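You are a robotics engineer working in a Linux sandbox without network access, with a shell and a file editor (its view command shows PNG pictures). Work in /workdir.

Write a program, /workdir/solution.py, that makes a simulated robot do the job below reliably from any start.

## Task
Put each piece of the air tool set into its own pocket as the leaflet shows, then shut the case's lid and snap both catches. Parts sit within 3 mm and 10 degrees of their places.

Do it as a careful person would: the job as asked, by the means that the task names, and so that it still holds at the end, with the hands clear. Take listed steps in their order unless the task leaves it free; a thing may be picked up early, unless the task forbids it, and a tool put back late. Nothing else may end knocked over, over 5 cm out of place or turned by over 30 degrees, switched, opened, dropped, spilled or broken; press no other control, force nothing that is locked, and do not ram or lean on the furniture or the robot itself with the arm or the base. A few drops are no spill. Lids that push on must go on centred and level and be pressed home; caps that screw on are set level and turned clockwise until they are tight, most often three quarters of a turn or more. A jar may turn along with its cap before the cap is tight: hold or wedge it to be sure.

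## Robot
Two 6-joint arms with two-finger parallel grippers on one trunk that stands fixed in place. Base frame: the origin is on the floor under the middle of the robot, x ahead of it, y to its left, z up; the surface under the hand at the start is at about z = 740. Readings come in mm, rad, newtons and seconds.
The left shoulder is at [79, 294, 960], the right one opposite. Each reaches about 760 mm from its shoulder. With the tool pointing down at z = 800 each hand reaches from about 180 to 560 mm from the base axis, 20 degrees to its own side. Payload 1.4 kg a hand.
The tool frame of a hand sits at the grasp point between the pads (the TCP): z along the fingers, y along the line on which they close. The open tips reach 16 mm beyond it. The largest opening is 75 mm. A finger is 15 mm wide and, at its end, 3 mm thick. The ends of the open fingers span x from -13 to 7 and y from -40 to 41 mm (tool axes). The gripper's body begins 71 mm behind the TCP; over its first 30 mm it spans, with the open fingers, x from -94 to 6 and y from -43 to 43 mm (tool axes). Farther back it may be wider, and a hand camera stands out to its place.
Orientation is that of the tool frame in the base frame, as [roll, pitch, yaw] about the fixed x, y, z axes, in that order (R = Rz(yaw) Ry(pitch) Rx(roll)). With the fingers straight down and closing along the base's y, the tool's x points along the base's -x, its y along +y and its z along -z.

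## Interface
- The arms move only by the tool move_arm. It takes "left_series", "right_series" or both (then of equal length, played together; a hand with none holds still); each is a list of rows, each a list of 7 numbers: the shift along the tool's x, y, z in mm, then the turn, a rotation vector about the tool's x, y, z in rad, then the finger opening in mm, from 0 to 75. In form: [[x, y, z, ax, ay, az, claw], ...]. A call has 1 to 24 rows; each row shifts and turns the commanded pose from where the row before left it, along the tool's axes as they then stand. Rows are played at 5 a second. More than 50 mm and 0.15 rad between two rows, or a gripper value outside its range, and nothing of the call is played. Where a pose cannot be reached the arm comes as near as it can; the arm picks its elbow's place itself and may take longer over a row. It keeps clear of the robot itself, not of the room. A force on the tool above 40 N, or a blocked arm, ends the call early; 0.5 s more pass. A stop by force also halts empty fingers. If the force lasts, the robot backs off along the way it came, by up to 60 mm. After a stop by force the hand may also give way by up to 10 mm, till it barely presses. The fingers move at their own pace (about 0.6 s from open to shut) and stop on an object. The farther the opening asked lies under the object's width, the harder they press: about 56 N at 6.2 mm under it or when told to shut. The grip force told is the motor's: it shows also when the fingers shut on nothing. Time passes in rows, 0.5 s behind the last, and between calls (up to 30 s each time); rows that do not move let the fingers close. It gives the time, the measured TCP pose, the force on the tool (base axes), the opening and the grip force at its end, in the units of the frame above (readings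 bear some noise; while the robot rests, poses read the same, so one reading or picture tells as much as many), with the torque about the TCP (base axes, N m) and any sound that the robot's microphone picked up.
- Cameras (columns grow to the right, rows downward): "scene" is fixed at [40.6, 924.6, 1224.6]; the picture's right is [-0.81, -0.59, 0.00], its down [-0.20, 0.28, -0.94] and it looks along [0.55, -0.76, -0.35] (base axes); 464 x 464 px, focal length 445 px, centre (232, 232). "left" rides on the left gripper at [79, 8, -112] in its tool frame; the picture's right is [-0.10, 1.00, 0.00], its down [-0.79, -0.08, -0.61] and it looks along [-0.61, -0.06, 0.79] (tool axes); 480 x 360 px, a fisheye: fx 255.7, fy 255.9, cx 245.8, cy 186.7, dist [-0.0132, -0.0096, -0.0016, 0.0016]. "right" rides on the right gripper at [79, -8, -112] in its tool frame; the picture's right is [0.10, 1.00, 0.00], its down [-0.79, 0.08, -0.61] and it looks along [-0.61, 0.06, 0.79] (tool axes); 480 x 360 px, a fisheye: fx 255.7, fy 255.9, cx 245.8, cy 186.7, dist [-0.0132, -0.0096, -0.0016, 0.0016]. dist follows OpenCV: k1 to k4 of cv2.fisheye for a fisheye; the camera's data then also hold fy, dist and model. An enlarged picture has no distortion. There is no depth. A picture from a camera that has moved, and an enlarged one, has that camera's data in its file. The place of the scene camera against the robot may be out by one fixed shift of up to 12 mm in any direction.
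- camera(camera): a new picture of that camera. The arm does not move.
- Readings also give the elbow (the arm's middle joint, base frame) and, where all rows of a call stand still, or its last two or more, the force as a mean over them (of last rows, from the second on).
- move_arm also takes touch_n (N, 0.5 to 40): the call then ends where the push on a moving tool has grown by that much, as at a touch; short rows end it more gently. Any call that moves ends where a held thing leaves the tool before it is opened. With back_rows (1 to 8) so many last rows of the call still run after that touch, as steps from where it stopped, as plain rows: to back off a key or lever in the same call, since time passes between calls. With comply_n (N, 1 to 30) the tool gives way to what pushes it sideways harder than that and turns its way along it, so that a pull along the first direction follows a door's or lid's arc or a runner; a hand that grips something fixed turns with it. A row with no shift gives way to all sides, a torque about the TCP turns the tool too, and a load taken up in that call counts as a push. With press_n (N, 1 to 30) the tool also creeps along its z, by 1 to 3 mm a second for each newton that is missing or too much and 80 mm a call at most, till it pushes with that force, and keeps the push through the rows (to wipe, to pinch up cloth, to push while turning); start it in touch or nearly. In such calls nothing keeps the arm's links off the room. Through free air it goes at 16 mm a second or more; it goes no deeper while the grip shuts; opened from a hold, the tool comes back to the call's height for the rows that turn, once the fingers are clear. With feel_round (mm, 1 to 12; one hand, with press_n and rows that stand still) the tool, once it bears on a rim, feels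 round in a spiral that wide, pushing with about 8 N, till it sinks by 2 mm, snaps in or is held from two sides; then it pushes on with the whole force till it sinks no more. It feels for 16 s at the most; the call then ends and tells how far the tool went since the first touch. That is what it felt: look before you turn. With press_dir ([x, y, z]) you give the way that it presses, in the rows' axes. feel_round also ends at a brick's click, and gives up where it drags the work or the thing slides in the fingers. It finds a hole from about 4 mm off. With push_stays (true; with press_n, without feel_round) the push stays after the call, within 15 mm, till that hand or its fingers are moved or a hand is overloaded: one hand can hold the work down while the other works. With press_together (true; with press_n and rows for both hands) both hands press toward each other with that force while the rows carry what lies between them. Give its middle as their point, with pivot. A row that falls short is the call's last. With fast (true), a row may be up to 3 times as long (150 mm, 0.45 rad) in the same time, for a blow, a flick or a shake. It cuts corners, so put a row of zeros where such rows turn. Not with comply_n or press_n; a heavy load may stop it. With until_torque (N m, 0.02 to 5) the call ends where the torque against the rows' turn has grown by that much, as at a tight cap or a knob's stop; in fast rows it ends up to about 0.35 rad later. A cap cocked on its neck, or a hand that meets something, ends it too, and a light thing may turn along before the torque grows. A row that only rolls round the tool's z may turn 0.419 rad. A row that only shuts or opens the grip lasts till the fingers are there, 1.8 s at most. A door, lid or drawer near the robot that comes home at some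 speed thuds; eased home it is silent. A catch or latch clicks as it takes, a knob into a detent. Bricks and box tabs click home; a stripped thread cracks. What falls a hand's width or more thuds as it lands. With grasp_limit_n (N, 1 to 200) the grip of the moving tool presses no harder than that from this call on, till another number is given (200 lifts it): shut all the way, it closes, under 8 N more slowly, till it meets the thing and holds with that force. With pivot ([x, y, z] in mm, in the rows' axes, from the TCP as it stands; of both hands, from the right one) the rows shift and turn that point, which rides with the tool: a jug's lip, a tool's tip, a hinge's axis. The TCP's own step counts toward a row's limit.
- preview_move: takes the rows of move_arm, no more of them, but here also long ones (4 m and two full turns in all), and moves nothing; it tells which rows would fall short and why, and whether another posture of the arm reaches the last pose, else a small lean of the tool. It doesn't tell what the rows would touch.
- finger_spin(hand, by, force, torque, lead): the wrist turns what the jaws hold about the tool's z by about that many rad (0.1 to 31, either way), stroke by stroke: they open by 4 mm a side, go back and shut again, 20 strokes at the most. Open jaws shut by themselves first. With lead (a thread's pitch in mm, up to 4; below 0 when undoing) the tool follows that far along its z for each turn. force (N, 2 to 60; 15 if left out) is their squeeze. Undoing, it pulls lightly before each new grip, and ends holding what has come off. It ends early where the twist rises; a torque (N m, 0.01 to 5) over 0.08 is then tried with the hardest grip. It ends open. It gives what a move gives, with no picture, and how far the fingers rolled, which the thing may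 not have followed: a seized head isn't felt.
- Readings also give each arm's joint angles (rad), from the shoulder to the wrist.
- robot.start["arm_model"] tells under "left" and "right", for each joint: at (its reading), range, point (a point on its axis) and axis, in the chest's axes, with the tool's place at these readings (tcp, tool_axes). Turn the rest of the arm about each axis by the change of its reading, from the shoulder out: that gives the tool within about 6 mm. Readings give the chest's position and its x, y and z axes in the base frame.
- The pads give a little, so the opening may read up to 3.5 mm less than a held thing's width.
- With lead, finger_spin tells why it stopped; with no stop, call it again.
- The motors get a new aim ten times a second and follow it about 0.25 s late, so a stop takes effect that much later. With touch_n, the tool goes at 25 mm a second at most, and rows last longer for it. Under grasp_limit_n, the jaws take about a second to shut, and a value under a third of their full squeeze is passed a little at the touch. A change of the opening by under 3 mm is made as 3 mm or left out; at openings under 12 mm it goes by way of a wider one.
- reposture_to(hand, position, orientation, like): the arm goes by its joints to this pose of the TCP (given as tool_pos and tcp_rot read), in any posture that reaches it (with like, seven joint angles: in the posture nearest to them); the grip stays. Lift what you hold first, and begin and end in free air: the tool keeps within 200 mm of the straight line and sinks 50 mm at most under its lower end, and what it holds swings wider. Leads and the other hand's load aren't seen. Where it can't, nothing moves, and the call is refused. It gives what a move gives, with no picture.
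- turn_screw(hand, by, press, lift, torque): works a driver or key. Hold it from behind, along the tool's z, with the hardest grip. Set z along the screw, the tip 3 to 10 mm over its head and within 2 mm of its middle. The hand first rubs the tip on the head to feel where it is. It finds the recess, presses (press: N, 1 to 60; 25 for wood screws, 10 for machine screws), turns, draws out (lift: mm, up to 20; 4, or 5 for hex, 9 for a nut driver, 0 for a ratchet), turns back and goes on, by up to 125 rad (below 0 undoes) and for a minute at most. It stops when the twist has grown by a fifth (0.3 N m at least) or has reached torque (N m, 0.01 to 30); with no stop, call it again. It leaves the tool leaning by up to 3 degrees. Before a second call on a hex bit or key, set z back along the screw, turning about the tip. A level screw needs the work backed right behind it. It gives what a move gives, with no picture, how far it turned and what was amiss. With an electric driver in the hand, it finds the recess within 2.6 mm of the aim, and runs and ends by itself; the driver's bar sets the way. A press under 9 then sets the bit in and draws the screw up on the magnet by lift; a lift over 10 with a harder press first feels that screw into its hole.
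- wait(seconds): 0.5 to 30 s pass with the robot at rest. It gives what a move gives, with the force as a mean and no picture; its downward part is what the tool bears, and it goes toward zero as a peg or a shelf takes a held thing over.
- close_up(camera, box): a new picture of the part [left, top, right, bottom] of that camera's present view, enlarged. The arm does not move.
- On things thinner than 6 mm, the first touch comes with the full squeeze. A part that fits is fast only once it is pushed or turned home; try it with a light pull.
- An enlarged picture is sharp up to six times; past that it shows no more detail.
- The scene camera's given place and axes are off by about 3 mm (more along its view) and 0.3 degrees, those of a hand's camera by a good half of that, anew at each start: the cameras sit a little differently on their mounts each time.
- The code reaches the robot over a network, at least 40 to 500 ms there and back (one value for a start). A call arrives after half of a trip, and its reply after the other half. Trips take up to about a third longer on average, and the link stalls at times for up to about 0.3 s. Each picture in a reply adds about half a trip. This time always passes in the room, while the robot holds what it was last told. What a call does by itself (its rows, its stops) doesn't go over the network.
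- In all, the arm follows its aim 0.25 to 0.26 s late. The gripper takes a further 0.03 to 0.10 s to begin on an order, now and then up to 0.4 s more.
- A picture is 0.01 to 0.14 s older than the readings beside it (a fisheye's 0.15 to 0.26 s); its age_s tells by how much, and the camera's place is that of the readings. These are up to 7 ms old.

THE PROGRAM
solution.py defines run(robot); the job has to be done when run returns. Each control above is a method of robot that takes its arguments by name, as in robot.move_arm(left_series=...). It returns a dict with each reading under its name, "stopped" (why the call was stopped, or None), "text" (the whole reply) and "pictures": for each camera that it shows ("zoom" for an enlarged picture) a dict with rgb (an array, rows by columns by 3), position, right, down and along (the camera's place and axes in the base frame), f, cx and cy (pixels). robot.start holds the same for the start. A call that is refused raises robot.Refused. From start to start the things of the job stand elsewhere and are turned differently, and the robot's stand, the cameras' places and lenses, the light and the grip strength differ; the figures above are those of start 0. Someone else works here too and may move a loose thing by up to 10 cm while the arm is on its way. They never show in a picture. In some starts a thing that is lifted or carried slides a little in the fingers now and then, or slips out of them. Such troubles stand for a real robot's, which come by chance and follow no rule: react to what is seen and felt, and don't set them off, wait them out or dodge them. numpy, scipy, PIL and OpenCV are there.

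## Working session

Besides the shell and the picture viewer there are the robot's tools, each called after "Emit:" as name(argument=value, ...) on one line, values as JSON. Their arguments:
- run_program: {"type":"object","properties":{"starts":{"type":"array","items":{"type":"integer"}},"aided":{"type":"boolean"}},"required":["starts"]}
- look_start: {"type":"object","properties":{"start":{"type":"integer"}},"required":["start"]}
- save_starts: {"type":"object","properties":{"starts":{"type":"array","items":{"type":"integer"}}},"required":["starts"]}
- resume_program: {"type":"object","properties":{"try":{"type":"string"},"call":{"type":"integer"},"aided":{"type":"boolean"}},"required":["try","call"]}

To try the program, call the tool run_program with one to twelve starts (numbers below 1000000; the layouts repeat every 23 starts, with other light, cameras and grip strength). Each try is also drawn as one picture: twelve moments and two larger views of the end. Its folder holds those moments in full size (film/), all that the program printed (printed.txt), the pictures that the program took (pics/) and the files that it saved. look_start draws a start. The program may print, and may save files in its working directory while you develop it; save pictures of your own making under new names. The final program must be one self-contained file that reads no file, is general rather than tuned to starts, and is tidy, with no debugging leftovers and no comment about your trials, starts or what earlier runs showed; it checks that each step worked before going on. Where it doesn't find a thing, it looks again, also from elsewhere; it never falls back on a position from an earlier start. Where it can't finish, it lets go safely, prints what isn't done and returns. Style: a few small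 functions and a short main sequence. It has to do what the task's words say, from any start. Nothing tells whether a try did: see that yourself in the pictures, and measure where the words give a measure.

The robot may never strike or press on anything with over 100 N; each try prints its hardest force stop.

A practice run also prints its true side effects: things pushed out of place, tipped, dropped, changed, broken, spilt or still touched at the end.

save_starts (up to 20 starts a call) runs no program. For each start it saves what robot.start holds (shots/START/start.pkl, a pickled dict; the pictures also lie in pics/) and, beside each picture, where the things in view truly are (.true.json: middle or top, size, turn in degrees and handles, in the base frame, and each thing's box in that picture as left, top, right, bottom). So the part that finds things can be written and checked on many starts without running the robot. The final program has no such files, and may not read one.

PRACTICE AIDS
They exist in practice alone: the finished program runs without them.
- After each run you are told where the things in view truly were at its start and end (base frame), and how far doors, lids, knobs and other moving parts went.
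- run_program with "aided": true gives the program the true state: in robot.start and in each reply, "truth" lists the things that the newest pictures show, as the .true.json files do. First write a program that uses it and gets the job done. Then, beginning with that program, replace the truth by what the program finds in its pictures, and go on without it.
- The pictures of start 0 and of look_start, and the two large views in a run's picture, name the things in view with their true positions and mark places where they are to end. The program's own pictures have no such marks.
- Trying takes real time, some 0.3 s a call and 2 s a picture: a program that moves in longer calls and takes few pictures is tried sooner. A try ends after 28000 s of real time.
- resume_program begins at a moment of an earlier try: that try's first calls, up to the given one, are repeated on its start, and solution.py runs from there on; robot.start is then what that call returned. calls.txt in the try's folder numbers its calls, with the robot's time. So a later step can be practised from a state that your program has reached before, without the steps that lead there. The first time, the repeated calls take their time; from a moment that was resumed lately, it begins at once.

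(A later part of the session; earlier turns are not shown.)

```bash
cd /workdir; ls; wc -l src/*.py; cat src/a_base.py src/b_models.py
```

```text
build.py
dev
n
pics
py
runs
shots
solution.py
src
start0
tmp
   84 src/a_base.py
  262 src/b_models.py
  315 src/c_vision.py
  175 src/d_arm.py
  259 src/e_plan.py
   69 src/f_find.py
  117 src/g_grasp.py
  152 src/h_handle.py
   87 src/i_lid.py
  128 src/j_main.py
 1648 total
"""Pack the air tool set into its case, shut the lid and snap both catches.

Lengths are in mm. A pose is a 4 x 4 matrix, in the base frame unless its use says otherwise.
"""
import itertools
import math
from dataclasses import dataclass, field, replace

import cv2
import numpy as np
from numpy.linalg import inv, norm
from scipy import fft
from scipy.ndimage import map_coordinates
from scipy.optimize import least_squares
from scipy.spatial import ConvexHull
from scipy.spatial.transform import Rotation

TABLE = 740.0
X, Y, Z = np.eye(3)


class Trouble(Exception):
    """A step did not go as planned."""


# ---------------------------------------------------------------- geometry

def pose(shift=(0, 0, 0), turn=(0, 0, 0)):
    """A pose from a shift and a rotation vector in radians."""
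    angle = math.hypot(*turn)
    x, y, z = (float(part) / (angle or 1) for part in turn)
    c, s, k = math.cos(angle), math.sin(angle), 1 - math.cos(angle)
    return np.array([(x * x * k + c, x * y * k - z * s, x * z * k + y * s, shift[0]),
                     (x * y * k + z * s, y * y * k + c, y * z * k - x * s, shift[1]),
                     (x * z * k - y * s, y * z * k + x * s, z * z * k + c, shift[2]), (0, 0, 0, 1)], float)


def turned(axis, degrees):
    return pose(turn=axis * math.radians(degrees))


def apply(T, points):
    return np.asarray(points, float) @ T[:3, :3].T + T[:3, 3]


def twist(T):
    """The shift and the rotation vector of a pose, as six numbers."""
    return np.r_[T[:3, 3], cv2.Rodrigues(T[:3, :3])[0].ravel()]


def blend(A, B, share):
    """The pose that share of the straight way from A to B."""
    step = twist(inv(A) @ B) * share
    return A @ pose(step[:3], step[3:])


def distance(A, B):
    return norm(A[:3, 3] - B[:3, 3])


def heading(T):
    return np.degrees(np.arctan2(T[1, 0], T[0, 0]))


def tilt(T):
    return np.degrees(np.arccos(np.clip(T[2, 2], -1, 1)))


def unit(vectors):
    return vectors / (norm(vectors, axis=-1, keepdims=True) + 1e-12)


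def ramp(value, low, high):
    return np.clip((value - low) / (high - low), 0, 1)


def hand(point, yaw=0, pitch=0):
    """A tool pose with level jaws. Pitch 0 points the fingers down, a negative one tips them toward the yaw."""
    return pose(point) @ turned(Z, yaw) @ turned(Y, 180 + pitch)


def raised(T, height):
    return pose(Z * height) @ T


# ---------------------------------------------------------------- shapes of the gripper, the case and the parts

BLACK, BLUE, BRASS, GREY, HOLE, CHROME = range(6)     # chrome mirrors the table and has no outline to go by


def circle(radius, centre=(0, 0), sides=32, first=0, last=360):
    angles = np.radians(np.linspace(first, last, sides, endpoint=last - first < 360))
    return centre + radius * np.c_[np.cos(angles), np.sin(angles)]


def prism(outline, low, high):
    return np.array([(x, y, z) for x, y in outline for z in (low, high)])


def block(xs, ys, zs):
    return np.array(list(itertools.product(xs, ys, zs)), float)


def post(radius, low, high, top_radius=None, sides=32):
    """An upright cylinder or cone."""
    ends = (radius, low), (top_radius or radius, high)
    return np.array([(x, y, z) for r, z in ends for x, y in circle(r, sides=sides)])


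def rod(radius, start, end, height, yaw=0):
    """A lying cylinder that runs outward along the yaw."""
    return apply(raised(turned(Z, yaw), height) @ turned(Y, 90), post(radius, start, end, sides=24))


def rounded(solid, radius):
    """A solid grown by a ball."""
    points = (solid[:, None] + radius * unit(block(*[(-1, 0, 1)] * 3))).reshape(-1, 3)
    return points[ConvexHull(points).vertices]


def skin(solid, step):
    """Points spread over the surface of a convex solid."""
    points = []
    for corners in solid[ConvexHull(solid).simplices]:
        n = int(norm(corners - np.roll(corners, 1, 0), axis=1).max() / step) + 1
        points += [np.array([i, j, n - i - j]) @ corners / n for i in range(n + 1) for j in range(n + 1 - i)]
    points = np.array(points)
    return np.vstack([solid, points[np.unique(np.round(points / step), axis=0, return_index=True)[1]]])


class Shape:
    """A thing made of coloured convex solids."""

    def __init__(self, *pieces):
        self.colours = np.array([colour for colour, _ in pieces])
        self.solids = [solid for _, solid in pieces]
        self.points = np.vstack(self.solids)
        self.low, self.high = self.points.min(0), self.points.max(0)
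        self.middle = (self.low + self.high) / 2
        planes = [np.unique(ConvexHull(solid).equations.round(4), axis=0) for solid in self.solids]
        self.planes = np.vstack(planes)
        self.firsts = np.cumsum([0] + [len(p) for p in planes[:-1]])

    def apart(self, points):
        """Roughly how far the nearest of the points lies outside."""
        return np.maximum.reduceat(points @ self.planes[:, :3].T + self.planes[:, 3], self.firsts, axis=1).min()

    def cast(self, eye, targets):
        """The first solid on each ray (-1 for none) and its depth, which is 1 at the target."""
        along = (targets - eye) @ self.planes[:, :3].T + 1e-9
        cut = -(self.planes[:, :3] @ eye + self.planes[:, 3]) / along
        enter = np.maximum.reduceat(np.where(along < 0, cut, 0), self.firsts, axis=1)
        leave = np.minimum.reduceat(np.where(along > 0, cut, np.inf), self.firsts, axis=1)
        depth = np.where(enter < leave, enter, np.inf)
        return np.where(np.isfinite(depth.min(1)), depth.argmin(1), -1), depth.min(1)

    def edges(self, eye):
        """Points, tangents and outward normals of the outlines and colour borders that show from the eye."""
        sight = unit(self.middle - eye)
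        across = np.linalg.svd(sight[None])[2][1:].T
        step = norm(self.high - self.low) / 70
        points, tangents, normals, owners = [], [], [], []
        for index, solid in enumerate(self.solids):
            flat = (solid - eye) @ across / ((solid - eye) @ sight)[:, None] * norm(self.middle - eye)
            loop = cv2.convexHull(flat.astype(np.float32), returnPoints=False).ravel()
            loop = np.r_[loop, loop[0]]
            run = np.r_[0, np.cumsum(norm(np.diff(flat[loop], axis=0), axis=1))]
            at = np.interp(np.arange(step / 2, run[-1], step), run, np.arange(len(loop)))
            a, b = solid[loop[at.astype(int)]], solid[loop[at.astype(int) + 1]]
            normal = unit(np.cross(b - a, a - eye))
            points.append(a + (b - a) * (at % 1)[:, None])
            tangents.append(unit(b - a))
            normals.append(normal * np.sign(np.sum(normal * (a - solid.mean(0)), 1))[:, None])
            owners.append(np.full(len(at), index))
        points, tangents, normals, owners = map(np.concatenate, (points, tangents, normals, owners))
        inside, outside = (self.cast(eye, points + normals * side)[0] for side in (-0.25, 0.5))
        shows = (inside == owners) & ((outside < 0) | (self.colours[outside] != self.colours[owners]))
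        shows &= self.colours[owners] != CHROME
        return points[shows], tangents[shows], normals[shows]


# The gripper, in the tool frame. The finger is the one on the +y side, with the jaws shut.
FINGER = [np.vstack([block(xs, (0, thick), [z]) for xs, thick, z in levels]) for levels in (
    (((-6.5, 4.7), 2.2, 16), ((-18.5, 5.3), 4, 4), ((-33, 5.5), 7, -12)),
    (((-33, 5.5), 7, -12), ((-55, 6), 17, -37)),
    (((-55, 6), 17, -37), ((-94, 6), 23.5, -52), ((-94, 6), 23.5, -71)))]
PALM = [block((-96, 6), (-43, 43), (-92, -71)), block((-96, -76), (-15, 15), (-110, -90)),
        block((-72, -16), (-28, 28), (-200, -90)), block((-16, 75), (-14, 14), (-129, -117)),
        apply(pose((79, 0, -112)) @ turned(Y, -37.7), block((-11, 11), (-21, 21), (-22, 0)))]
BULK = np.vstack([*PALM, FINGER[2] + Y * 30, -(FINGER[2] + Y * 30) * (-1, 1, -1)])
FINGER_SKIN = np.vstack([skin(solid, step) for solid, step in zip(FINGER, (4, 8, 12))])
PALM_SKIN = np.vstack([skin(solid, 14) for solid in PALM])
WRIST_SKIN = np.vstack([skin(solid, 25) for solid in (rod(31, 0, 93, -74), block((-40, 32), (-36, 36), (-45, 32)))])


def both_fingers(points, gap):
    return [(points + Y * gap / 2) * (1, side, 1) for side in (1, -1)]


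# The case, in its own frame: the origin is the middle of the foam's top, x points to the hinge and y to the left.
FOAM_HEIGHT = 24.0
HINGE = pose((90.3, 0, 0))
LID_OPEN = 108.0
TAB, TAB_WIDTH = np.array([-192, 0, 15]), 50      # where the lid's tab is pinched, in the lid's frame
CATCHES = [pose((-95.3, y, -15)) for y in (85, -85)]
FOAM_OUTLINES = [np.array(outline, float) for outline in (
    [(81.8, 138), (81.8, -138), (-81.7, -138), (-81.7, 138)],
    [(68.6, 108.9), (68.6, 63.2), (64.6, 63.2), (64.6, 0.4), (49, 0.4), (49, 63.2), (45, 63.2), (45, 68.7),
     (5.6, 80.3), (-8.6, 104.1), (-8.6, 127.2), (53.7, 113.5)],
    [(35.4, 66.2), (35.4, 16.3), (16.6, 16.3), (16.6, 31.8), (1.2, 31.8), (1.2, 50.7), (16.6, 50.7), (16.6, 66.2)],
    [(-8.3, 53.8), (-8.3, 19.3), (-27.2, 19.3), (-27.2, 34.9), (-42.6, 34.9), (-42.6, 53.8)],
    [(-20.2, 123.1), (-20.2, 73.3), (-39.1, 73.3), (-39.1, 123.1)],
    [(-51.4, 128.1), (-51.4, 17.3), (-71.7, 17.3), (-71.7, 128.1)],
    [*circle(26.2, (45.9, -37.8), 23, -164.6, 164.6), (-0.7, -30.8), (-0.7, -44.7)],
    circle(25.25, (45.8, -101.8)),
    *(circle(8.05, centre) for centre in ((-43.6, -1.8), (-24.6, -32.8), (-62.5, -32.8))),
    *(circle(12.75, (x, -71.85), 6) for x in (-11.7, -58.5)),
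    *(circle(12.65, (x, -111.9)) for x in (-11.7, -58.5)))]

TRAY = Shape((BLACK, block((-88, 98), (-144, 144), (-FOAM_HEIGHT, 1))),
             *((BLACK, apply(catch, block((-33, 6), (-21, 21), (-9, 24)))) for catch in CATCHES))
LID = Shape((GREY, block((-177, 0), (-142, 142), (0, 36))))


def foam_edges():
    """Points, tangents and normals along the foam's edges; the normals point into the foam."""
    rows = []
    for index, outline in enumerate(FOAM_OUTLINES):
        inward = np.sign(cv2.contourArea(outline.astype(np.float32), True)) * (-1 if index else 1)
        for a, b in zip(outline, np.roll(outline, -1, 0)):
            n, (tx, ty) = int(norm(b - a) / 2) + 1, unit(b - a)
            rows += [[(*(a + (b - a) * (i + 0.5) / n), 0), (tx, ty, 0), (-ty * inward, tx * inward, 0)]
                     for i in range(n)]
    return tuple(np.array(rows).transpose(1, 0, 2))


FOAM_EDGES = foam_edges()


def lid_frame(angle):
    """The lid in the case's frame; shut, it has the case's axes, with the origin on the hinge."""
    return HINGE @ turned(Y, angle)


class Kind:
    """A sort of part. Its frame has the case's axes once it is seated, and the origin level with its underside.

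    seats are its places in the case, depth below the foam's top. It looks the same every period degrees (0 if round).
    sides are the turns after which it can rest on its side; flips tells that it looks different upside down.
    """

    def __init__(self, name, seats, depth, period, grips, *pieces, sides=(), flips=False):
        self.name, self.period, self.grips, self.depth = name, period, grips, depth
        self.seats = [pose((*seat, -depth)) for seat in seats]
        self.shape = Shape(*pieces)
        self.radius = norm(self.shape.high - self.shape.low) / 2
        self.yaw_step = min(20, 750 / self.radius)
        self.skin = np.vstack([skin(solid, 9)[::3] for solid in self.shape.solids])
        blocks = self.shape.solids if self.radius > 50 else [self.shape.points]
        self.boxes = [(solid.min(0), solid.max(0)) for solid in blocks]
        self.stances = [[self.resting(turn) for turn in turns] for turns in ([pose()], sides, [turned(X, 180)] * flips)]
        sizes = np.array([np.prod(np.sort(np.ptp(solid, axis=0))[1:]) for solid in self.shape.solids])
        self.areas = np.array([sizes[self.shape.colours == colour].sum() for colour in (BLACK, BLUE, BRASS)])

    def resting(self, turn):
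        """The pose of the turned part with its middle above the origin and its underside level with it."""
        T = turn @ pose(-self.shape.middle)
        return raised(T, -apply(T, self.shape.points)[:, 2].min())


def flats(spot, angles, width, cost=0, spare=13):
    """Grips across parallel sides, each as (frame, width, opening, cost).

    The frame lies between the fingertips with x along the closing line. Skewed ones serve where no other does.
    """
    return [(pose(spot) @ turned(Z, angle + skew), width, width + spare, cost + abs(skew) * 0.5)
            for angle in angles for skew in (0, -11, 11, -22, 22)[:5 if width < 25 else 3]]


def all_round(height, width, cost=0):
    return [(pose(Z * height) @ turned(Z, angle), width, width + 13, cost) for angle in range(0, 180, 10)]


def connector(*yaws):
    pieces = [(BLACK, rounded(block((-4.4, 4.4), (-4.4, 4.4), (3.85, 12.65)), 3.5))]
    for yaw in yaws:
        pieces += [(BLACK, rod(8.2, 5.5, 20.8, 8.25, yaw)), (BLUE, rod(7.95, 20.8, 24, 8.25, yaw)),
                   (HOLE, rod(3.75, 24, 24.05, 8.25, yaw))]
    return pieces


# In the leaflet's order.
KINDS = [
    Kind('straight connector', [(-29.65, 98.2)], 5.2, 180,
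         flats((0, 0, 6.5), [0], 16.4) + flats((0, 0, 7), [90], 48)
         + flats((0, 13, 5), [0], 16.4, 3) + flats((0, -13, 5), [0], 16.4, 3), *connector(90, -90)),
    Kind('elbow connector', [(-17.75, 44.2)], 5.2, 360,
         flats((-8, 0, 7), [0], 32) + flats((0, -8, 7), [90], 32)
         + flats((0, -19, 5), [0], 16.4, 3) + flats((-19, 0, 5), [90], 16.4, 3), *connector(-90, 180)),
    Kind('tee connector', [(26, 41.25)], 5.2, 360,
         flats((-8, 0, 7), [0], 32) + flats((0, 0, 7), [90], 48) + flats((-19, 0, 5), [90], 16.4, 3)
         + flats((0, -19, 5), [0], 16.4, 3) + flats((0, 19, 5), [0], 16.4, 3), *connector(90, -90, 180)),
    Kind('tire chuck', [(-61.55, 72.7)], 6, 360,
         flats((0, 0, 5.7), [0], 12) + flats((0, 18, 5.7), [0], 12, 3) + flats((0, -18, 5.7), [0], 12, 3),
         (BRASS, rod(9.1, 39.8, 54.2, 9, 90)), (CHROME, rod(6, -36.8, 39.8, 9, 90)),
         (BLACK, rod(9.1, 36.8, 54.2, 9, -90))),
    Kind('blow gun', [(56.8, 64.2)], 9, 360,
         flats((-29, 41.7, 9), [75.7], 21.7, spare=9) + flats((0, -7, 5), [0], 13.6, 1)
         + flats((0, -7, 7), [0], 13.6, 4),
         (BLUE, rounded(block((-6.9, 6.9), (3.5, 39.1), (3.5, 18.5)), 3.5)),
         (BLUE, rounded(prism([(-59.3, 42.1), (-59.3, 56.4), (0, 26), (0, 42.2)], 3.5, 18.5), 3.5)),
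         (BLACK, prism([(-49.3, 17), (-48.3, 21.6), (-10.5, 5.1), (-10.5, 13.6)], 4.1, 17.9)),
         (GREY, rod(6.8, 0, 10.1, 11, -90)), (GREY, rod(3.9, 10.1, 50.3, 11, -90)),
         (GREY, np.vstack([rod(5.35, 50.3, 58.3, 11, -90), rod(2.8, 58.3, 61.8, 11, -90)])),
         sides=[turned(Y, 90)], flips=True),
    Kind('steel nipple', [(-24.6, -32.8), (-62.5, -32.8), (-43.6, -1.8)], 10, 60,
         flats((0, 0, 11), [30, 90, 150], 16.4) + all_round(28, 10.7, 5),
         (GREY, post(7.15, 0, 11.1)), (GREY, post(9.5, 11.1, 20.7, sides=6)), (GREY, post(6, 20.7, 26.6)),
         (GREY, post(4, 26.6, 41)), (GREY, np.vstack([post(5.35, 33.1, 34.5), post(4, 31.3, 36.3)])),
         (BLACK, post(2.3, 41, 41.05)), sides=[turned(X, 90)]),
    Kind('tape roll', [(45.8, -101.8)], 6, 0, all_round(9, 48) + all_round(12, 48, 4),
         (BRASS, post(24, 0, 1.3)), (GREY, post(22, 1.3, 16.7)), (BRASS, post(24, 16.7, 18)),
         (HOLE, post(12.4, 18, 18.05)), sides=[turned(X, 90)]),
    Kind('dial gauge', [(45.9, -37.8)], 9.5, 360, all_round(11, 50) + all_round(16, 50, 3),
         (BLACK, np.vstack([post(25, 1, 22.8), post(24.1, 0, 24)])), (GREY, post(21.85, 24, 24.05)),
         (BRASS, block((-36, -24.5), (-5.75, 5.75), (3.5, 15))), (BRASS, rod(4.9, 36, 46.3, 9.2, 180)),
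         sides=[turned(X, 90 * way) @ turned(Z, 26 * way) for way in (1, -1)], flips=True),
    Kind('hex reducer', [(-11.7, -71.85), (-58.5, -71.85)], 7, 60,
         flats((0, 0, 7), [30, 90, 150], 20.6) + all_round(20, 13.2, 2),
         (BRASS, np.vstack([post(11.95, 0.9, 15.6, sides=6), post(10.75, 0, 16.8, sides=6)])),
         (BRASS, post(6.6, 15.6, 30)), (BLACK, post(3.85, 30, 30.05)), sides=[turned(X, 90)], flips=True),
    Kind('quick coupler', [(-11.7, -111.9), (-58.5, -111.9)], 15.5, 0, all_round(22, 25.4) + all_round(31, 25.4, 3),
         (BRASS, post(11.35, 0, 20)), (GREY, np.vstack([post(12.7, 20, 40), post(10.5, 43, 44)])),
         (HOLE, post(5.9, 44, 44.05)), sides=[turned(X, 90)], flips=True)]


@dataclass(eq=False)
class Part:
    kind: Kind
    pose: np.ndarray = None     # None while its place is unknown
    seat: np.ndarray = None     # its pose in the case's frame, once it is packed

    @property
    def middle(self):
        return apply(self.pose, self.kind.shape.middle)
```

```bash
cd /workdir; cat src/c_vision.py src/d_arm.py
```

```text
# ---------------------------------------------------------------- pictures

SPANS = 3, 2, 1.2, 0.8, 0.5     # how far a fit looks for edges, round by round


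class View:
    """A picture, the true pose of its camera and the things known to stand in the way, as (shape, pose)."""

    def __init__(self, picture, camera, screens=()):
        self.picture, self.screens = picture, list(screens)
        self.camera, self.eye = camera, camera[:3, 3]
        self.rgb = cv2.GaussianBlur(picture['rgb'].astype(np.float32), (0, 0), 0.7)
        self.size, self.wood = np.array(self.rgb.shape[1::-1]), table_colour(self.rgb)

    def project(self, points):
        """Pixel indices of points; those behind the camera fall far outside."""
        lens = self.picture
        local = apply(inv(self.camera), points)
        flat = local[..., :2] / np.maximum(local[..., 2:], 1e-3)
        if 'dist' in lens:
            angle = np.arctan2(norm(local[..., :2], axis=-1), local[..., 2])[..., None]
            flat = unit(local[..., :2]) * angle * np.polyval([*lens['dist'][::-1], 1], angle ** 2)
        return flat * (lens['f'], lens.get('fy', lens['f'])) + (lens['cx'] - 0.5, lens['cy'] - 0.5)

    def shows(self, points, margin=0):
        """Which of the points lie in the picture with nothing known before them."""
        pixels = self.project(points)
        shown = ((pixels > margin) & (pixels < self.size - 1 - margin)).all(-1)
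        for shape, T in self.screens:
            shown[shown] = shape.cast(apply(inv(T), self.eye), apply(inv(T), points[shown]))[1] > 0.99
        return shown

    def flatten(self, frame, reach, scale):
        """The picture laid on a frame's xy plane, rows along x, and where it is valid."""
        xs, ys = (np.arange(-int(r * scale), int(r * scale) + 1) / scale for r in reach)
        points = apply(frame, np.stack(np.broadcast_arrays(xs[:, None], ys, 0), -1))
        pixels = np.clip(self.project(points), -9, 9999).astype(np.float32)
        spacing = norm(np.diff(pixels[len(xs) // 2, len(ys) // 2:][:2], axis=0))
        smooth = cv2.GaussianBlur(self.rgb, (0, 0), spacing * 0.35) if spacing > 1.8 else self.rgb
        image = cv2.remap(smooth, pixels, None, cv2.INTER_LINEAR, borderMode=cv2.BORDER_REPLICATE)
        seen = self.shows(points[::3, ::3].reshape(-1, 3)).reshape(points[::3, ::3].shape[:2])
        seen = seen.repeat(3, 0).repeat(3, 1)[:len(xs), :len(ys)].astype(np.uint8)
        return image, cv2.erode(seen, np.ones((5, 5))) > 0

    def unveiled(self):
        """The view with haze evened out, so that parts show through the lid."""
        view = View(self.picture, self.camera, self.screens)
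        small = cv2.resize(self.picture['rgb'], None, fx=0.25, fy=0.25, interpolation=cv2.INTER_AREA)
        ground = cv2.resize(cv2.medianBlur(small, 21), self.size.tolist()).astype(np.float32) + 1
        view.rgb = np.clip(self.wood * (1 + 1.8 * (self.rgb / ground - 1)), 0, 255).astype(np.float32)
        return view

    def edge_offsets(self, pixels, normals, span, white):
        """How far along each normal the best edge lies, in pixels, and how distinct it is.

        With white, only a rise to the foam's brightness counts as an edge.
        """
        steps = np.arange(-int(2 * span) - 4, int(2 * span) + 5) / 2
        spots = (pixels[:, None] + steps[:, None] * normals[:, None]).transpose(2, 0, 1)[::-1]
        line = np.stack([map_coordinates(self.rgb[..., c], spots, order=1, mode='nearest') for c in range(3)], -1)
        change, steps = line[:, 4:] - line[:, :-4], steps[2:-2]
        if white:
            level = np.percentile(line.min(2), 90)
            strength = change[..., 1] / (0.2 * level) * ramp(line[:, 4:].min(2) / level, 0.4, 0.6)
        else:
            strength = norm(change, axis=2) / (0.12 * norm(line[:, 2:-2], axis=2) + 6)
        peaks = (strength[:, 1:-1] >= strength[:, 2:]) & (strength[:, 1:-1] >= strength[:, :-2])
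        merit = peaks * np.tanh(strength[:, 1:-1] / 2) * np.exp(-0.7 * (steps[1:-1] / span) ** 2)
        rows, best = np.arange(len(pixels)), merit.argmax(1) + 1
        before, peak, after = (strength[rows, best + i] for i in (-1, 0, 1))
        offsets = steps[best] + np.clip(0.25 * (before - after) / np.minimum(before - 2 * peak + after, -1e-6), -1, 1)
        return offsets, ramp(peak, 0.3, 1) * (merit.max(1) > 0)


def fit(view, shape, guess, slack, spans=(2.5, 1.5, 1, 0.7, 0.5), yaw=0):
    """Refine the pose of a shape (None for the foam) on its edges; gives the pose and the share of edges met.

    slack is how far the guess may be off, in mm and degrees: along and about its own axes, turned by yaw.
    """
    centre = pose(shape.middle if shape else (0, 0, 0)) @ turned(Z, yaw)
    slack = np.r_[slack[:3], np.radians(slack[3:])]
    moved = lambda x: guess @ centre @ pose(x[:3] * slack[:3], x[3:] * slack[3:]) @ inv(centre)
    x, met = np.zeros(6), 0.0
    for span in spans:
        T = moved(x)
        points, tangents, normals = shape.edges(apply(inv(T), view.eye)) if shape else FOAM_EDGES
        shown = view.shows(apply(T, points + normals), 4) & view.shows(apply(T, points - normals), 4)
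        if shown.sum() < 25:
            return T, 0.0
        points, tangents, normals = points[shown], tangents[shown], normals[shown]
        pixels, ahead, beside = (view.project(apply(T, points + way * 0.1)) for way in (0, tangents, normals))
        across = unit(ahead - pixels)[:, ::-1] * (1, -1)
        across *= np.sign(np.sum(across * (beside - pixels), 1))[:, None]
        scale = np.median(norm(beside - pixels, axis=1)) * 10
        offsets, weights = view.edge_offsets(pixels, across, max(span * scale, 1.5), white=not shape)
        miss = lambda x: (np.sum((view.project(apply(moved(x), points)) - pixels) * across, 1) - offsets) / scale
        slopes = np.array([(miss(x + 0.01 * axis) - miss(x)) / 0.01 for axis in np.eye(6)]).T
        for _ in range(4):
            errors = miss(x)
            trust = slopes.T * weights / (1 + (3 * errors / span) ** 2) * 1500 / len(points)
            x = x - np.linalg.solve(trust @ slopes + np.eye(6), trust @ errors + x)
        met = np.mean(weights * (abs(miss(x)) < 0.3 + 0.6 / scale))
    return moved(x), met


def spot_case(view, guess, reach, yaws, sizes):
    """Rough pose of the case, from the best match of the foam's pattern round the guess."""
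    scale = 0.4
    image, seen = view.flatten(guess, np.add(reach, (150, 200)), scale)
    light = image.min(2)
    white = np.where(light > 0.8 * np.percentile(light[seen], 100 - 2.2e5 / light.size), 1, -1).astype(np.float32) * seen
    matches = []
    for yaw, size in itertools.product(yaws, sizes):
        stamp = np.zeros((121, 161), np.float32)
        layers = [(FOAM_OUTLINES[0] * 1.15, -1), (FOAM_OUTLINES[0], 1)] + [(o, -1) for o in FOAM_OUTLINES[1:]]
        for outline, value in layers:
            corners = (outline @ turned(Z, yaw)[:2, :2].T * size * scale)[:, ::-1] + (80, 60)
            cv2.fillPoly(stamp, [np.round(corners * 8).astype(np.int32)], value, shift=3)
        _, score, _, (col, row) = cv2.minMaxLoc(cv2.matchTemplate(white, stamp / size, cv2.TM_CCORR))
        matches.append((score, yaw, size, *(np.array([row + 60.5, col + 80.5]) - np.array(white.shape) / 2) / scale))
    _, yaw, size, x, y = max(matches)
    T = guess @ pose((x, y, 0)) @ turned(Z, yaw)
    T[:3, 3] = view.eye + (T[:3, 3] - view.eye) / size
    return T


def fit_case(view, guess, spans=(3, 2, 1, 0.7, 0.5)):
    return fit(view, None, guess, (20, 20, 20, 6, 6, 6), spans)


def foam_brightness(view, case):
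    """How bright the foam shows against the table; a shut lid dims it."""
    points = apply(case, FOAM_EDGES[0] + 2 * FOAM_EDGES[2])
    cols, rows = view.project(points[view.shows(points)]).astype(int).T
    return np.percentile(view.rgb[rows, cols, 1], 65) / view.wood[1]


# ---------------------------------------------------------------- telling the parts from the table

STAMP = 105     # side of a template, in pixels


def table_colour(rgb):
    pixels = rgb[::4, ::4].reshape(-1, 3) + 1
    warm, red = np.log(pixels[:, 0] / pixels[:, 2]), np.log(pixels[:, 0] / pixels[:, 1])
    wooden = (warm > 0.15) & (warm < 0.8) & (red < 0.35) & (pixels[:, 0] > 70)
    return np.median(pixels[wooden] if wooden.sum() > 200 else pixels, 0)


def colour_maps(image, wood):
    """How black, blue, brassy and grey each pixel is, against the table's colour."""
    level = np.log((image + 8) / (wood + 8))
    warm = level[..., 0] - level[..., 2]
    blue, brass = ramp(-warm, 0.7, 1.1), ramp(warm, 0.2, 0.5)
    black = ramp(-level.mean(2), 0.65, 1) * (1 - blue) * (1 - brass)
    return np.dstack([black, blue, brass, ramp(-warm, 0.12, 0.28) * (1 - blue) * (1 - black)]).astype(np.float32)


def edge_map(image, full):
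    """Edges as vectors at twice their angle, of length 1 from the contrast full on."""
    gx, gy = (cv2.Sobel(image, cv2.CV_32F, *order) / 8 for order in ((1, 0), (0, 1)))
    cosine, sine = (np.einsum('ijk->ij', product) for product in (gx * gx - gy * gy, 2 * gx * gy))
    size = np.hypot(cosine, sine) + 1e-9
    return np.dstack([cosine, sine]) * (ramp(np.sqrt(size), full / 4, full) / size)[..., None]


def picture_maps(view, frame, reach, scale):
    """The four colour maps and the two edge maps of a square on a frame's plane."""
    image, seen = view.flatten(frame, (reach, reach), scale)
    return np.dstack([colour_maps(image, view.wood), edge_map(np.log(image + 15), 0.1)]) * seen[..., None]


def stamp(shape, T, eye, scale):
    """Weights that score picture_maps for a posed shape; T and the eye are in the maps' frame."""
    solids = [apply(T, solid) for solid in shape.solids]
    labels = np.full((STAMP, STAMP), 9, np.uint8)
    for i in np.argsort([-norm(solid.mean(0) - eye) for solid in solids]):
        flat = (eye + (solids[i] - eye) * eye[2] / (eye[2] - solids[i][:, 2:]))[:, 1::-1] * scale + STAMP // 2
        label = GREY if shape.colours[i] == CHROME else int(shape.colours[i])
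        cv2.fillConvexPoly(labels, cv2.convexHull(np.round(flat * 8).astype(np.int32)), label, shift=3)
    layers = (labels[..., None] == np.arange(5)).astype(np.float32)
    edges = edge_map(cv2.GaussianBlur(layers, (0, 0), 0.7), 0.3)
    inner, outer = (cv2.dilate(np.float32(labels < 9), np.ones((size, size))) for size in (5, 13))
    rim = (outer - inner)[..., None] / np.sum(outer - inner)
    areas = np.sqrt(np.bincount(labels.ravel())[:4], dtype=np.float32)
    return np.dstack([layers[..., :4] / (areas * areas.sum() + 1) - rim, edges / np.sum(edges ** 2)]) / 2


def match(view, shape, poses, play):
    """The best (score, pose) among poses with a common middle, each free to shift across the line of sight by play."""
    middle = apply(poses[0], shape.middle)
    frame = pose(middle)
    frame[:3, :3] = np.linalg.svd((middle - view.eye)[None])[2][::-1].T
    reach = norm(shape.high - shape.low) / 2 + 0.6 * play + 8
    scale = (STAMP // 2 + 0.01) / reach
    spectrum = fft.rfft2(picture_maps(view, frame, reach, scale), axes=(0, 1))
    shifts = fft.fftfreq(STAMP) * STAMP / scale
    allowed = np.hypot(shifts[:, None], shifts) <= play
    best = (0, poses[0])
    for T in poses:
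        weights = fft.rfft2(stamp(shape, inv(frame) @ T, apply(inv(frame), view.eye), scale), axes=(0, 1))
        scores = fft.irfft2(np.einsum('ijk,ijk->ij', spectrum, weights.conj()), (STAMP, STAMP)) * allowed
        if scores.max() > best[0]:
            row, col = np.unravel_index(scores.argmax(), scores.shape)
            best = scores.max(), pose(frame[:3, :2] @ shifts[[row, col]]) @ T
    return best


def swivelled(shape, T, axis, degrees):
    """A pose turned round the shape's middle, about an axis of the base frame."""
    middle = apply(T, shape.middle)
    return pose(middle) @ turned(axis, degrees) @ pose(-middle) @ T


def grounded(shape, T, eye, floor):
    """A pose slid along the line of sight until the shape rests at a height."""
    ray = apply(T, shape.middle) - eye
    return pose(ray * (floor - apply(T, shape.points)[:, 2].min()) / ray[2]) @ T


def track(view, kind, T, lean=0.3):
    """The pose of a part that is thought to be within some mm of T, and the share of its edges met."""
    slack = (5, 5, 4, lean, lean, 6 if kind.period else 0.1)
    guesses = T, match(view, kind.shape, [T], 14)[1]
    return max((fit(view, kind.shape, guess, slack, SPANS) for guess in guesses), key=lambda f: f[1])


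def best_heading(view, kind, stance, spot):
    """The best (score, pose) of a kind in a stance, where it shows near a spot of the surface that it rests on."""
    T = grounded(kind.shape, pose(spot - apply(stance, kind.shape.middle)) @ stance, view.eye, spot[2])
    yaws = np.arange(0, 360 if 1 < tilt(stance) < 179 else kind.period or 1, kind.yaw_step)
    score, T = match(view, kind.shape, [swivelled(kind.shape, T, Z, yaw) for yaw in yaws], 0.5 * kind.radius + 6)
    return score, grounded(kind.shape, T, view.eye, spot[2])


def likely_spots(view, centre, reach, kinds):
    """The (kind, spot) in a level square where black, blue, brass and edges lie together in enough amounts."""
    maps = picture_maps(view, pose(centre), reach, 1)
    amounts = cv2.blur(np.dstack([maps[..., :3], norm(maps[..., 4:], axis=2)]), (3, 3))[::3, ::3]
    for kind in kinds:
        sigma, needs = 0.65 * kind.radius, np.r_[kind.areas, 30 * kind.radius]
        near = (cv2.GaussianBlur(amounts, (0, 0), sigma / 3) * 2 * np.pi * sigma ** 2 / (needs + 1))[..., needs > 60]
        merit = np.prod(near / (near + 0.6), 2)
        peaks = merit == cv2.dilate(merit, np.ones((int(sigma / 3) * 2 + 1,) * 2))
        for row, col in np.argwhere(peaks & (near.min(2) > 0.07)):
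            yield kind, centre + (3 * row - reach, 3 * col - reach, 0)


def candidates(view, centre, reach, kinds):
    """Where in a square of the table the kinds may lie the right way up, as (score, kind, pose, view)."""
    for kind, spot in likely_spots(view, np.array([*centre[:2], TABLE]), reach, kinds):
        score, T = best_heading(view, kind, pose(), spot)
        if score > 0.25:
            yaws = np.linspace(-0.5, 0.5, 5) * kind.yaw_step if kind.period else [0]
            score, T = match(view, kind.shape, [swivelled(kind.shape, T, Z, yaw) for yaw in yaws], 8)
            yield score, kind, grounded(kind.shape, T, view.eye, TABLE), view


def overlap(a, b):
    """Whether two parts seem to lie in the same place."""
    return (a.kind.shape.apart(apply(inv(a.pose), [b.middle])) < 10
            or b.kind.shape.apart(apply(inv(b.pose), [a.middle])) < 10 or norm(a.middle - b.middle) < 25)


def identify(found, parts, counts):
    """The further parts that best explain the candidates, with no more of a kind in all than counts allows."""
    ranked, known = [], list(parts)
    for score, kind, T, view in found:
        if score > 0.3:
            seen, met = fit(view, kind.shape, T, (5, 5, 2, 0.3, 0.3, 10 if kind.period else 0.3))
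            if met > 0.45 and score + met > 1.05:
                rank = (score + met) * (kind.areas.sum() + 100) ** 0.12
                ranked.append((rank, Part(kind, raised(seen, T[2, 3] - seen[2, 3]))))
    for _, part in sorted(ranked, key=lambda entry: -entry[0]):
        if sum(p.kind is part.kind for p in known) < counts[part.kind] and not any(overlap(part, p) for p in known):
            known.append(part)
    return known[len(parts):]


def recognise(looks, counts, known=()):
    """The known parts and the others in looks, each a (view, centre, reach). A find is blanked out to show more."""
    parts = list(known)
    while looks:
        kinds = [kind for kind in KINDS if sum(part.kind is kind for part in parts) < counts[kind]]
        new = identify([found for look in looks for found in candidates(*look, kinds)], parts, counts)
        looks = [look for look in looks if kinds and any(norm(part.middle - look[1]) < 1.4 * look[2] for part in new)]
        for view, _, _ in looks:
            view.screens += [(part.kind.shape, part.pose) for part in new]
        parts += new
    return parts


def settle(view, kind, T):
    """Turn a pose any way until it matches best. Gives (merit, pose), with the middle at the same height."""
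    shape, height = kind.shape, apply(T, kind.shape.middle)[2]
    for step in (20, 20, 10, 10):
        turns = [swivelled(shape, T, axis, angle) for axis in (X, Y, Z) for angle in (-step, step)]
        score, T = match(view, shape, [T] + turns, 8)
    T, met = fit(view, shape, T, (5, 5, 5, 8, 8, 8), SPANS)
    ray = apply(T, shape.middle) - view.eye
    return score + met, pose(ray * ((height - view.eye[2]) / ray[2] - 1)) @ T


def fallen_poses(view, kind, spots, case):
    """How a part may lie near any of the spots, in any posture, as (merit, pose), the best first."""
    found = []
    for spot in spots:
        on_case = TRAY.cast(apply(inv(case), view.eye), apply(inv(case), [spot]))[0][0] >= 0
        floor = case[2, 3] - 3 if on_case else TABLE
        leanings = [turned(X, angle) for angle in (30, 60, 120) if on_case and kind.period <= 60]
        spot = spot + (view.eye - spot) * (floor + 10 - spot[2]) / (view.eye - spot)[2] - 10 * Z
        found += [best_heading(view, kind, stance, spot) for stance in sum(kind.stances, leanings)]
    found = sorted(found, key=lambda entry: -entry[0])[:8]
    return sorted((settle(view, kind, T) for score, T in found if score > 0.2), key=lambda entry: -entry[0])

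# ---------------------------------------------------------------- arms

JOINT_RANGE = np.array([(-2.5, 2.9), (-1.45, 1.97), (0.42, 2.95), (-1.45, 1.45), (0.15, 3.0), (-1.98, 1.98)])
SAG = np.radians([0, 0.7, 0.5, 6, -4, 0])                       # bend of each joint per unit of gravity_load
BACKLASH = np.radians([0.155, 0.05, 0.02, 0.03, 0.05, 0.05])    # half the play between a motor and its link
DRAG = np.radians([0.36, 0.6, 0.45, 0.32, 0.26, 0.3])           # how far a moving link trails its command
LEVER = np.array([450, 450, 350, 240, 170, 70])                 # mm that a joint moves the load per radian
WRIST = np.array([-44, 0, -166.3])                              # where the last two axes meet, in the tool frame


def gravity_load(q):
    forearm = q[1] + q[2] - np.pi / 2
    wrist = 0.153 * math.cos(forearm + q[3])
    elbow = wrist + 0.456 * math.cos(forearm) + 0.112 * math.sin(forearm)
    return np.array([0, elbow + 0.828 * math.sin(q[1]), elbow, wrist, -0.078 * math.cos(q[4]), 0])


def camera_pose(picture):
    axes = np.c_[picture['right'], picture['down'], picture['along']]
    return pose(picture['position'], Rotation.from_matrix(axes).as_rotvec())


class Arm:
    """One arm with its gripper and camera. Joint angles q are true ones; only the motors' are read and commanded."""

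    def __init__(self, robot, side):
        self.robot, self.side, self.sign = robot, side, 1 if side == 'left' else -1
        self.base = np.array([60, 300 * self.sign, 960.0])
        self.lens = robot.start['pictures'][side]
        self.given_mount = inv(self.read_pose(robot.start)) @ camera_pose(self.lens)
        self.errors = np.zeros(12)      # of the joints' zeros and of the camera's mount
        self.motors = self.inverse(self.read_pose(robot.start))
        self.command = self.motors.copy()
        self.play = np.zeros(6)
        self.gap, self.opening = robot.start[side + '_finger_gap'], 75.0
        self.load = None                # the part in the jaws
        self.grip = None                # its pose in the tool frame
        self.grasp = None               # how it was taken
        self.sinks = 1.0                # how much too deep the fingers tend to go down on a part
        self.clicked = False            # whether the last move made a catch click

    def read_pose(self, reply):
        return pose(reply[self.side + '_tool_pos'],
                    Rotation.from_euler('xyz', reply[self.side + '_tcp_rot']).as_rotvec())

    def frames(self, q):
        """Frames of the elbow, the wrist and the tool."""
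        shoulder = pose(self.base, Z * -self.sign * q[0]) @ pose(X * 20, Y * q[1])
        elbow = shoulder @ pose(Z * 264, Y * (q[2] - np.pi / 2))
        wrist = elbow @ pose((245, 0, 60), Y * (q[3] - np.pi / 2))
        flange = wrist @ pose(Z * -74, X * self.sign * (q[4] - np.pi / 2)) @ pose(turn=Z * self.sign * q[5])
        return elbow, wrist, flange @ turned(Y, 180) @ pose(-WRIST)

    def forward(self, q):
        return self.frames(q)[2]

    def inverse(self, T):
        """The joint angles of a tool pose, whatever their ranges; the arm is stretched where it falls short."""
        x, y, z = (apply(T, WRIST) - self.base).tolist()
        azimuth = math.atan2(y, x)
        R = (pose(turn=(0, 0, -azimuth)) @ T).tolist()
        pitch, roll, spin = math.atan2(-R[0][2], -R[2][2]), math.asin(R[1][2]), math.atan2(-R[1][0], R[1][1])
        out, up = math.hypot(x, y) - 20 + 74 * math.sin(pitch), z + 74 * math.cos(pitch)
        upper, lower = 264, math.hypot(245, 60)
        bend = math.acos(min(max((out ** 2 + up ** 2 - upper ** 2 - lower ** 2) / (2 * upper * lower), -1), 1))
        shoulder = math.atan2(out, up) - math.atan2(lower * math.sin(bend), upper + lower * math.cos(bend))
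        elbow = bend + math.atan2(60, 245)
        return np.array([-self.sign * azimuth, shoulder, elbow, pitch + math.pi - shoulder - elbow,
                         math.pi / 2 + self.sign * roll, self.sign * spin])

    def motors_for(self, q):
        return q - self.errors[:6] - SAG * gravity_load(q)

    def room(self, q):
        """The least angle that any joint has left before its stop or the arm's full stretch."""
        motors = self.motors_for(q)
        return min(*(motors - JOINT_RANGE[:, 0]), *(JOINT_RANGE[:, 1] - motors), q[2] - JOINT_RANGE[2, 0])

    @property
    def bent(self):
        """The joint angles but for the errors of their zeros."""
        return self.motors + self.play + SAG * gravity_load(self.motors + self.errors[:6])

    @property
    def q(self):
        return self.bent + self.errors[:6]

    @property
    def tool(self):
        return self.forward(self.q)

    @property
    def mount(self):
        return self.given_mount @ pose(self.errors[6:9], self.errors[9:])

    def run(self, commands, still=0, **options):
        """Play commanded motor angles, one a row. Gives why the move stopped early, or None."""
        rows = []
        for a, b in itertools.pairwise(map(self.forward, (self.command, *commands))):
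            count = int(max(norm(twist(inv(a) @ b).reshape(2, 3), axis=1) / (48, 0.14))) + 1
            rows += [twist(inv(blend(a, b, i / count)) @ blend(a, b, (i + 1) / count)) for i in range(count)]
        stretched = still and commands and commands[-1][2] < 0.72        # there the elbow is slow to come to rest
        rows += [np.zeros(6)] * (still + 5 if stretched else still)
        self.clicked = False
        for first in range(0, len(rows), 24):
            series = [[*map(float, row), float(self.opening)] for row in rows[first:first + 24]]
            reply = self.robot.move_arm(**{self.side + '_series': series}, **options)
            stopped = reply['stopped'] or ('out of reach' in reply['text'] and 'a pose is out of reach')
            self.clicked |= 'click' in str(reply.get('heard'))
            if stopped:
                break
        before, self.motors = self.motors, self.inverse(self.read_pose(reply))
        self.gap = reply[self.side + '_finger_gap']
        self.play = np.clip(self.play - (self.motors - before), -BACKLASH, BACKLASH)
        self.command = self.motors.copy() if stopped else [self.command, *commands][-1]
        if self.load and self.gap < self.grasp.width - 7:
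            part, self.load = self.load, None
            raise Trouble(f'the {part.kind.name} slipped out of the jaws')
        return stopped

    def follow(self, path, pace=35, **options):
        """Go through joint angles with a gentle start and end, in rows of at most pace mm that lead the friction."""
        path = [self.q, *path]
        fine = np.vstack([np.linspace(a, b, 8, endpoint=False) for a, b in zip(path, path[1:])] + path[-1:])
        steps = np.array([twist(inv(a) @ b) for a, b in itertools.pairwise(map(self.forward, fine))])
        run = np.r_[0, np.cumsum(np.maximum(norm(steps[:, :3], axis=1), norm(steps[:, 3:], axis=1) * 320) / pace)]
        rows = np.arange(int(run[-1]) + 3)
        marks = np.cumsum(np.minimum(np.minimum(rows, rows[::-1]) + 1, 3))
        commands, last, lead = [], path[0], self.command - self.motors_for(path[0])
        for q in np.array([np.interp(marks * run[-1] / marks[-1], run, joint) for joint in fine.T]).T:
            last, lead = q, np.clip(lead + 3 * (q - last), -DRAG, DRAG)
            commands.append(self.motors_for(q) + lead)
        return self.run(commands, **options)

    def line(self, T, pace=15, **options):
        """Move the tool straight to a pose."""
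        n = int(distance(self.tool, T) / 15) + 1
        return self.follow([self.inverse(blend(self.tool, T, (i + 1) / n)) for i in range(n)], pace, **options)

    def lower(self, T, **options):
        """Come down slowly onto a pose; where the readings then show a miss, rise and aim off by it."""
        aim = T
        for _ in range(3):
            stopped = self.follow([self.inverse(raised(aim, 10)), self.inverse(aim)], 2.2, still=1, **options)
            if stopped or distance(self.tool, T) < 2:
                break
            aim = pose(0.8 * (T - self.tool)[:3, 3]) @ aim
        return stopped

    def nudge(self, shift):
        """Shift the command rather than the aim, so that small steps add up until the friction gives."""
        return self.run([self.command + self.inverse(pose(shift) @ self.tool) - self.q], still=2)

    def jaws(self, opening, **options):
        self.opening = float(np.clip(opening, 0, 75))
        return self.run([], still=3, **options)

    def screens(self):
        """The gripper and its load, as things that block the camera's view."""
        solids = PALM[:1] + [finger for solid in FINGER for finger in both_fingers(solid, self.gap)]
        screens = [(Shape(*((BLACK, solid) for solid in solids)), self.tool)]
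        return screens + ([(self.load.kind.shape, self.tool @ self.grip)] if self.load else [])

    def look(self, point=None, radius=0):
        """A picture: of the whole view, or enlarged round a point."""
        camera = self.tool @ self.mount
        if point is None:
            return View(self.robot.camera(camera=self.side)['pictures'][self.side], camera, self.screens())
        whole = View(self.lens, camera)
        half = np.clip(self.lens['f'] * np.arctan2(radius, norm(point - whole.eye)), 30, 150)
        middle = np.clip(whole.project(point), half, whole.size - half)
        box = [int(v) for v in np.r_[middle - half, middle + half]]
        return View(self.robot.close_up(camera=self.side, box=box)['pictures']['zoom'], camera, self.screens())
```

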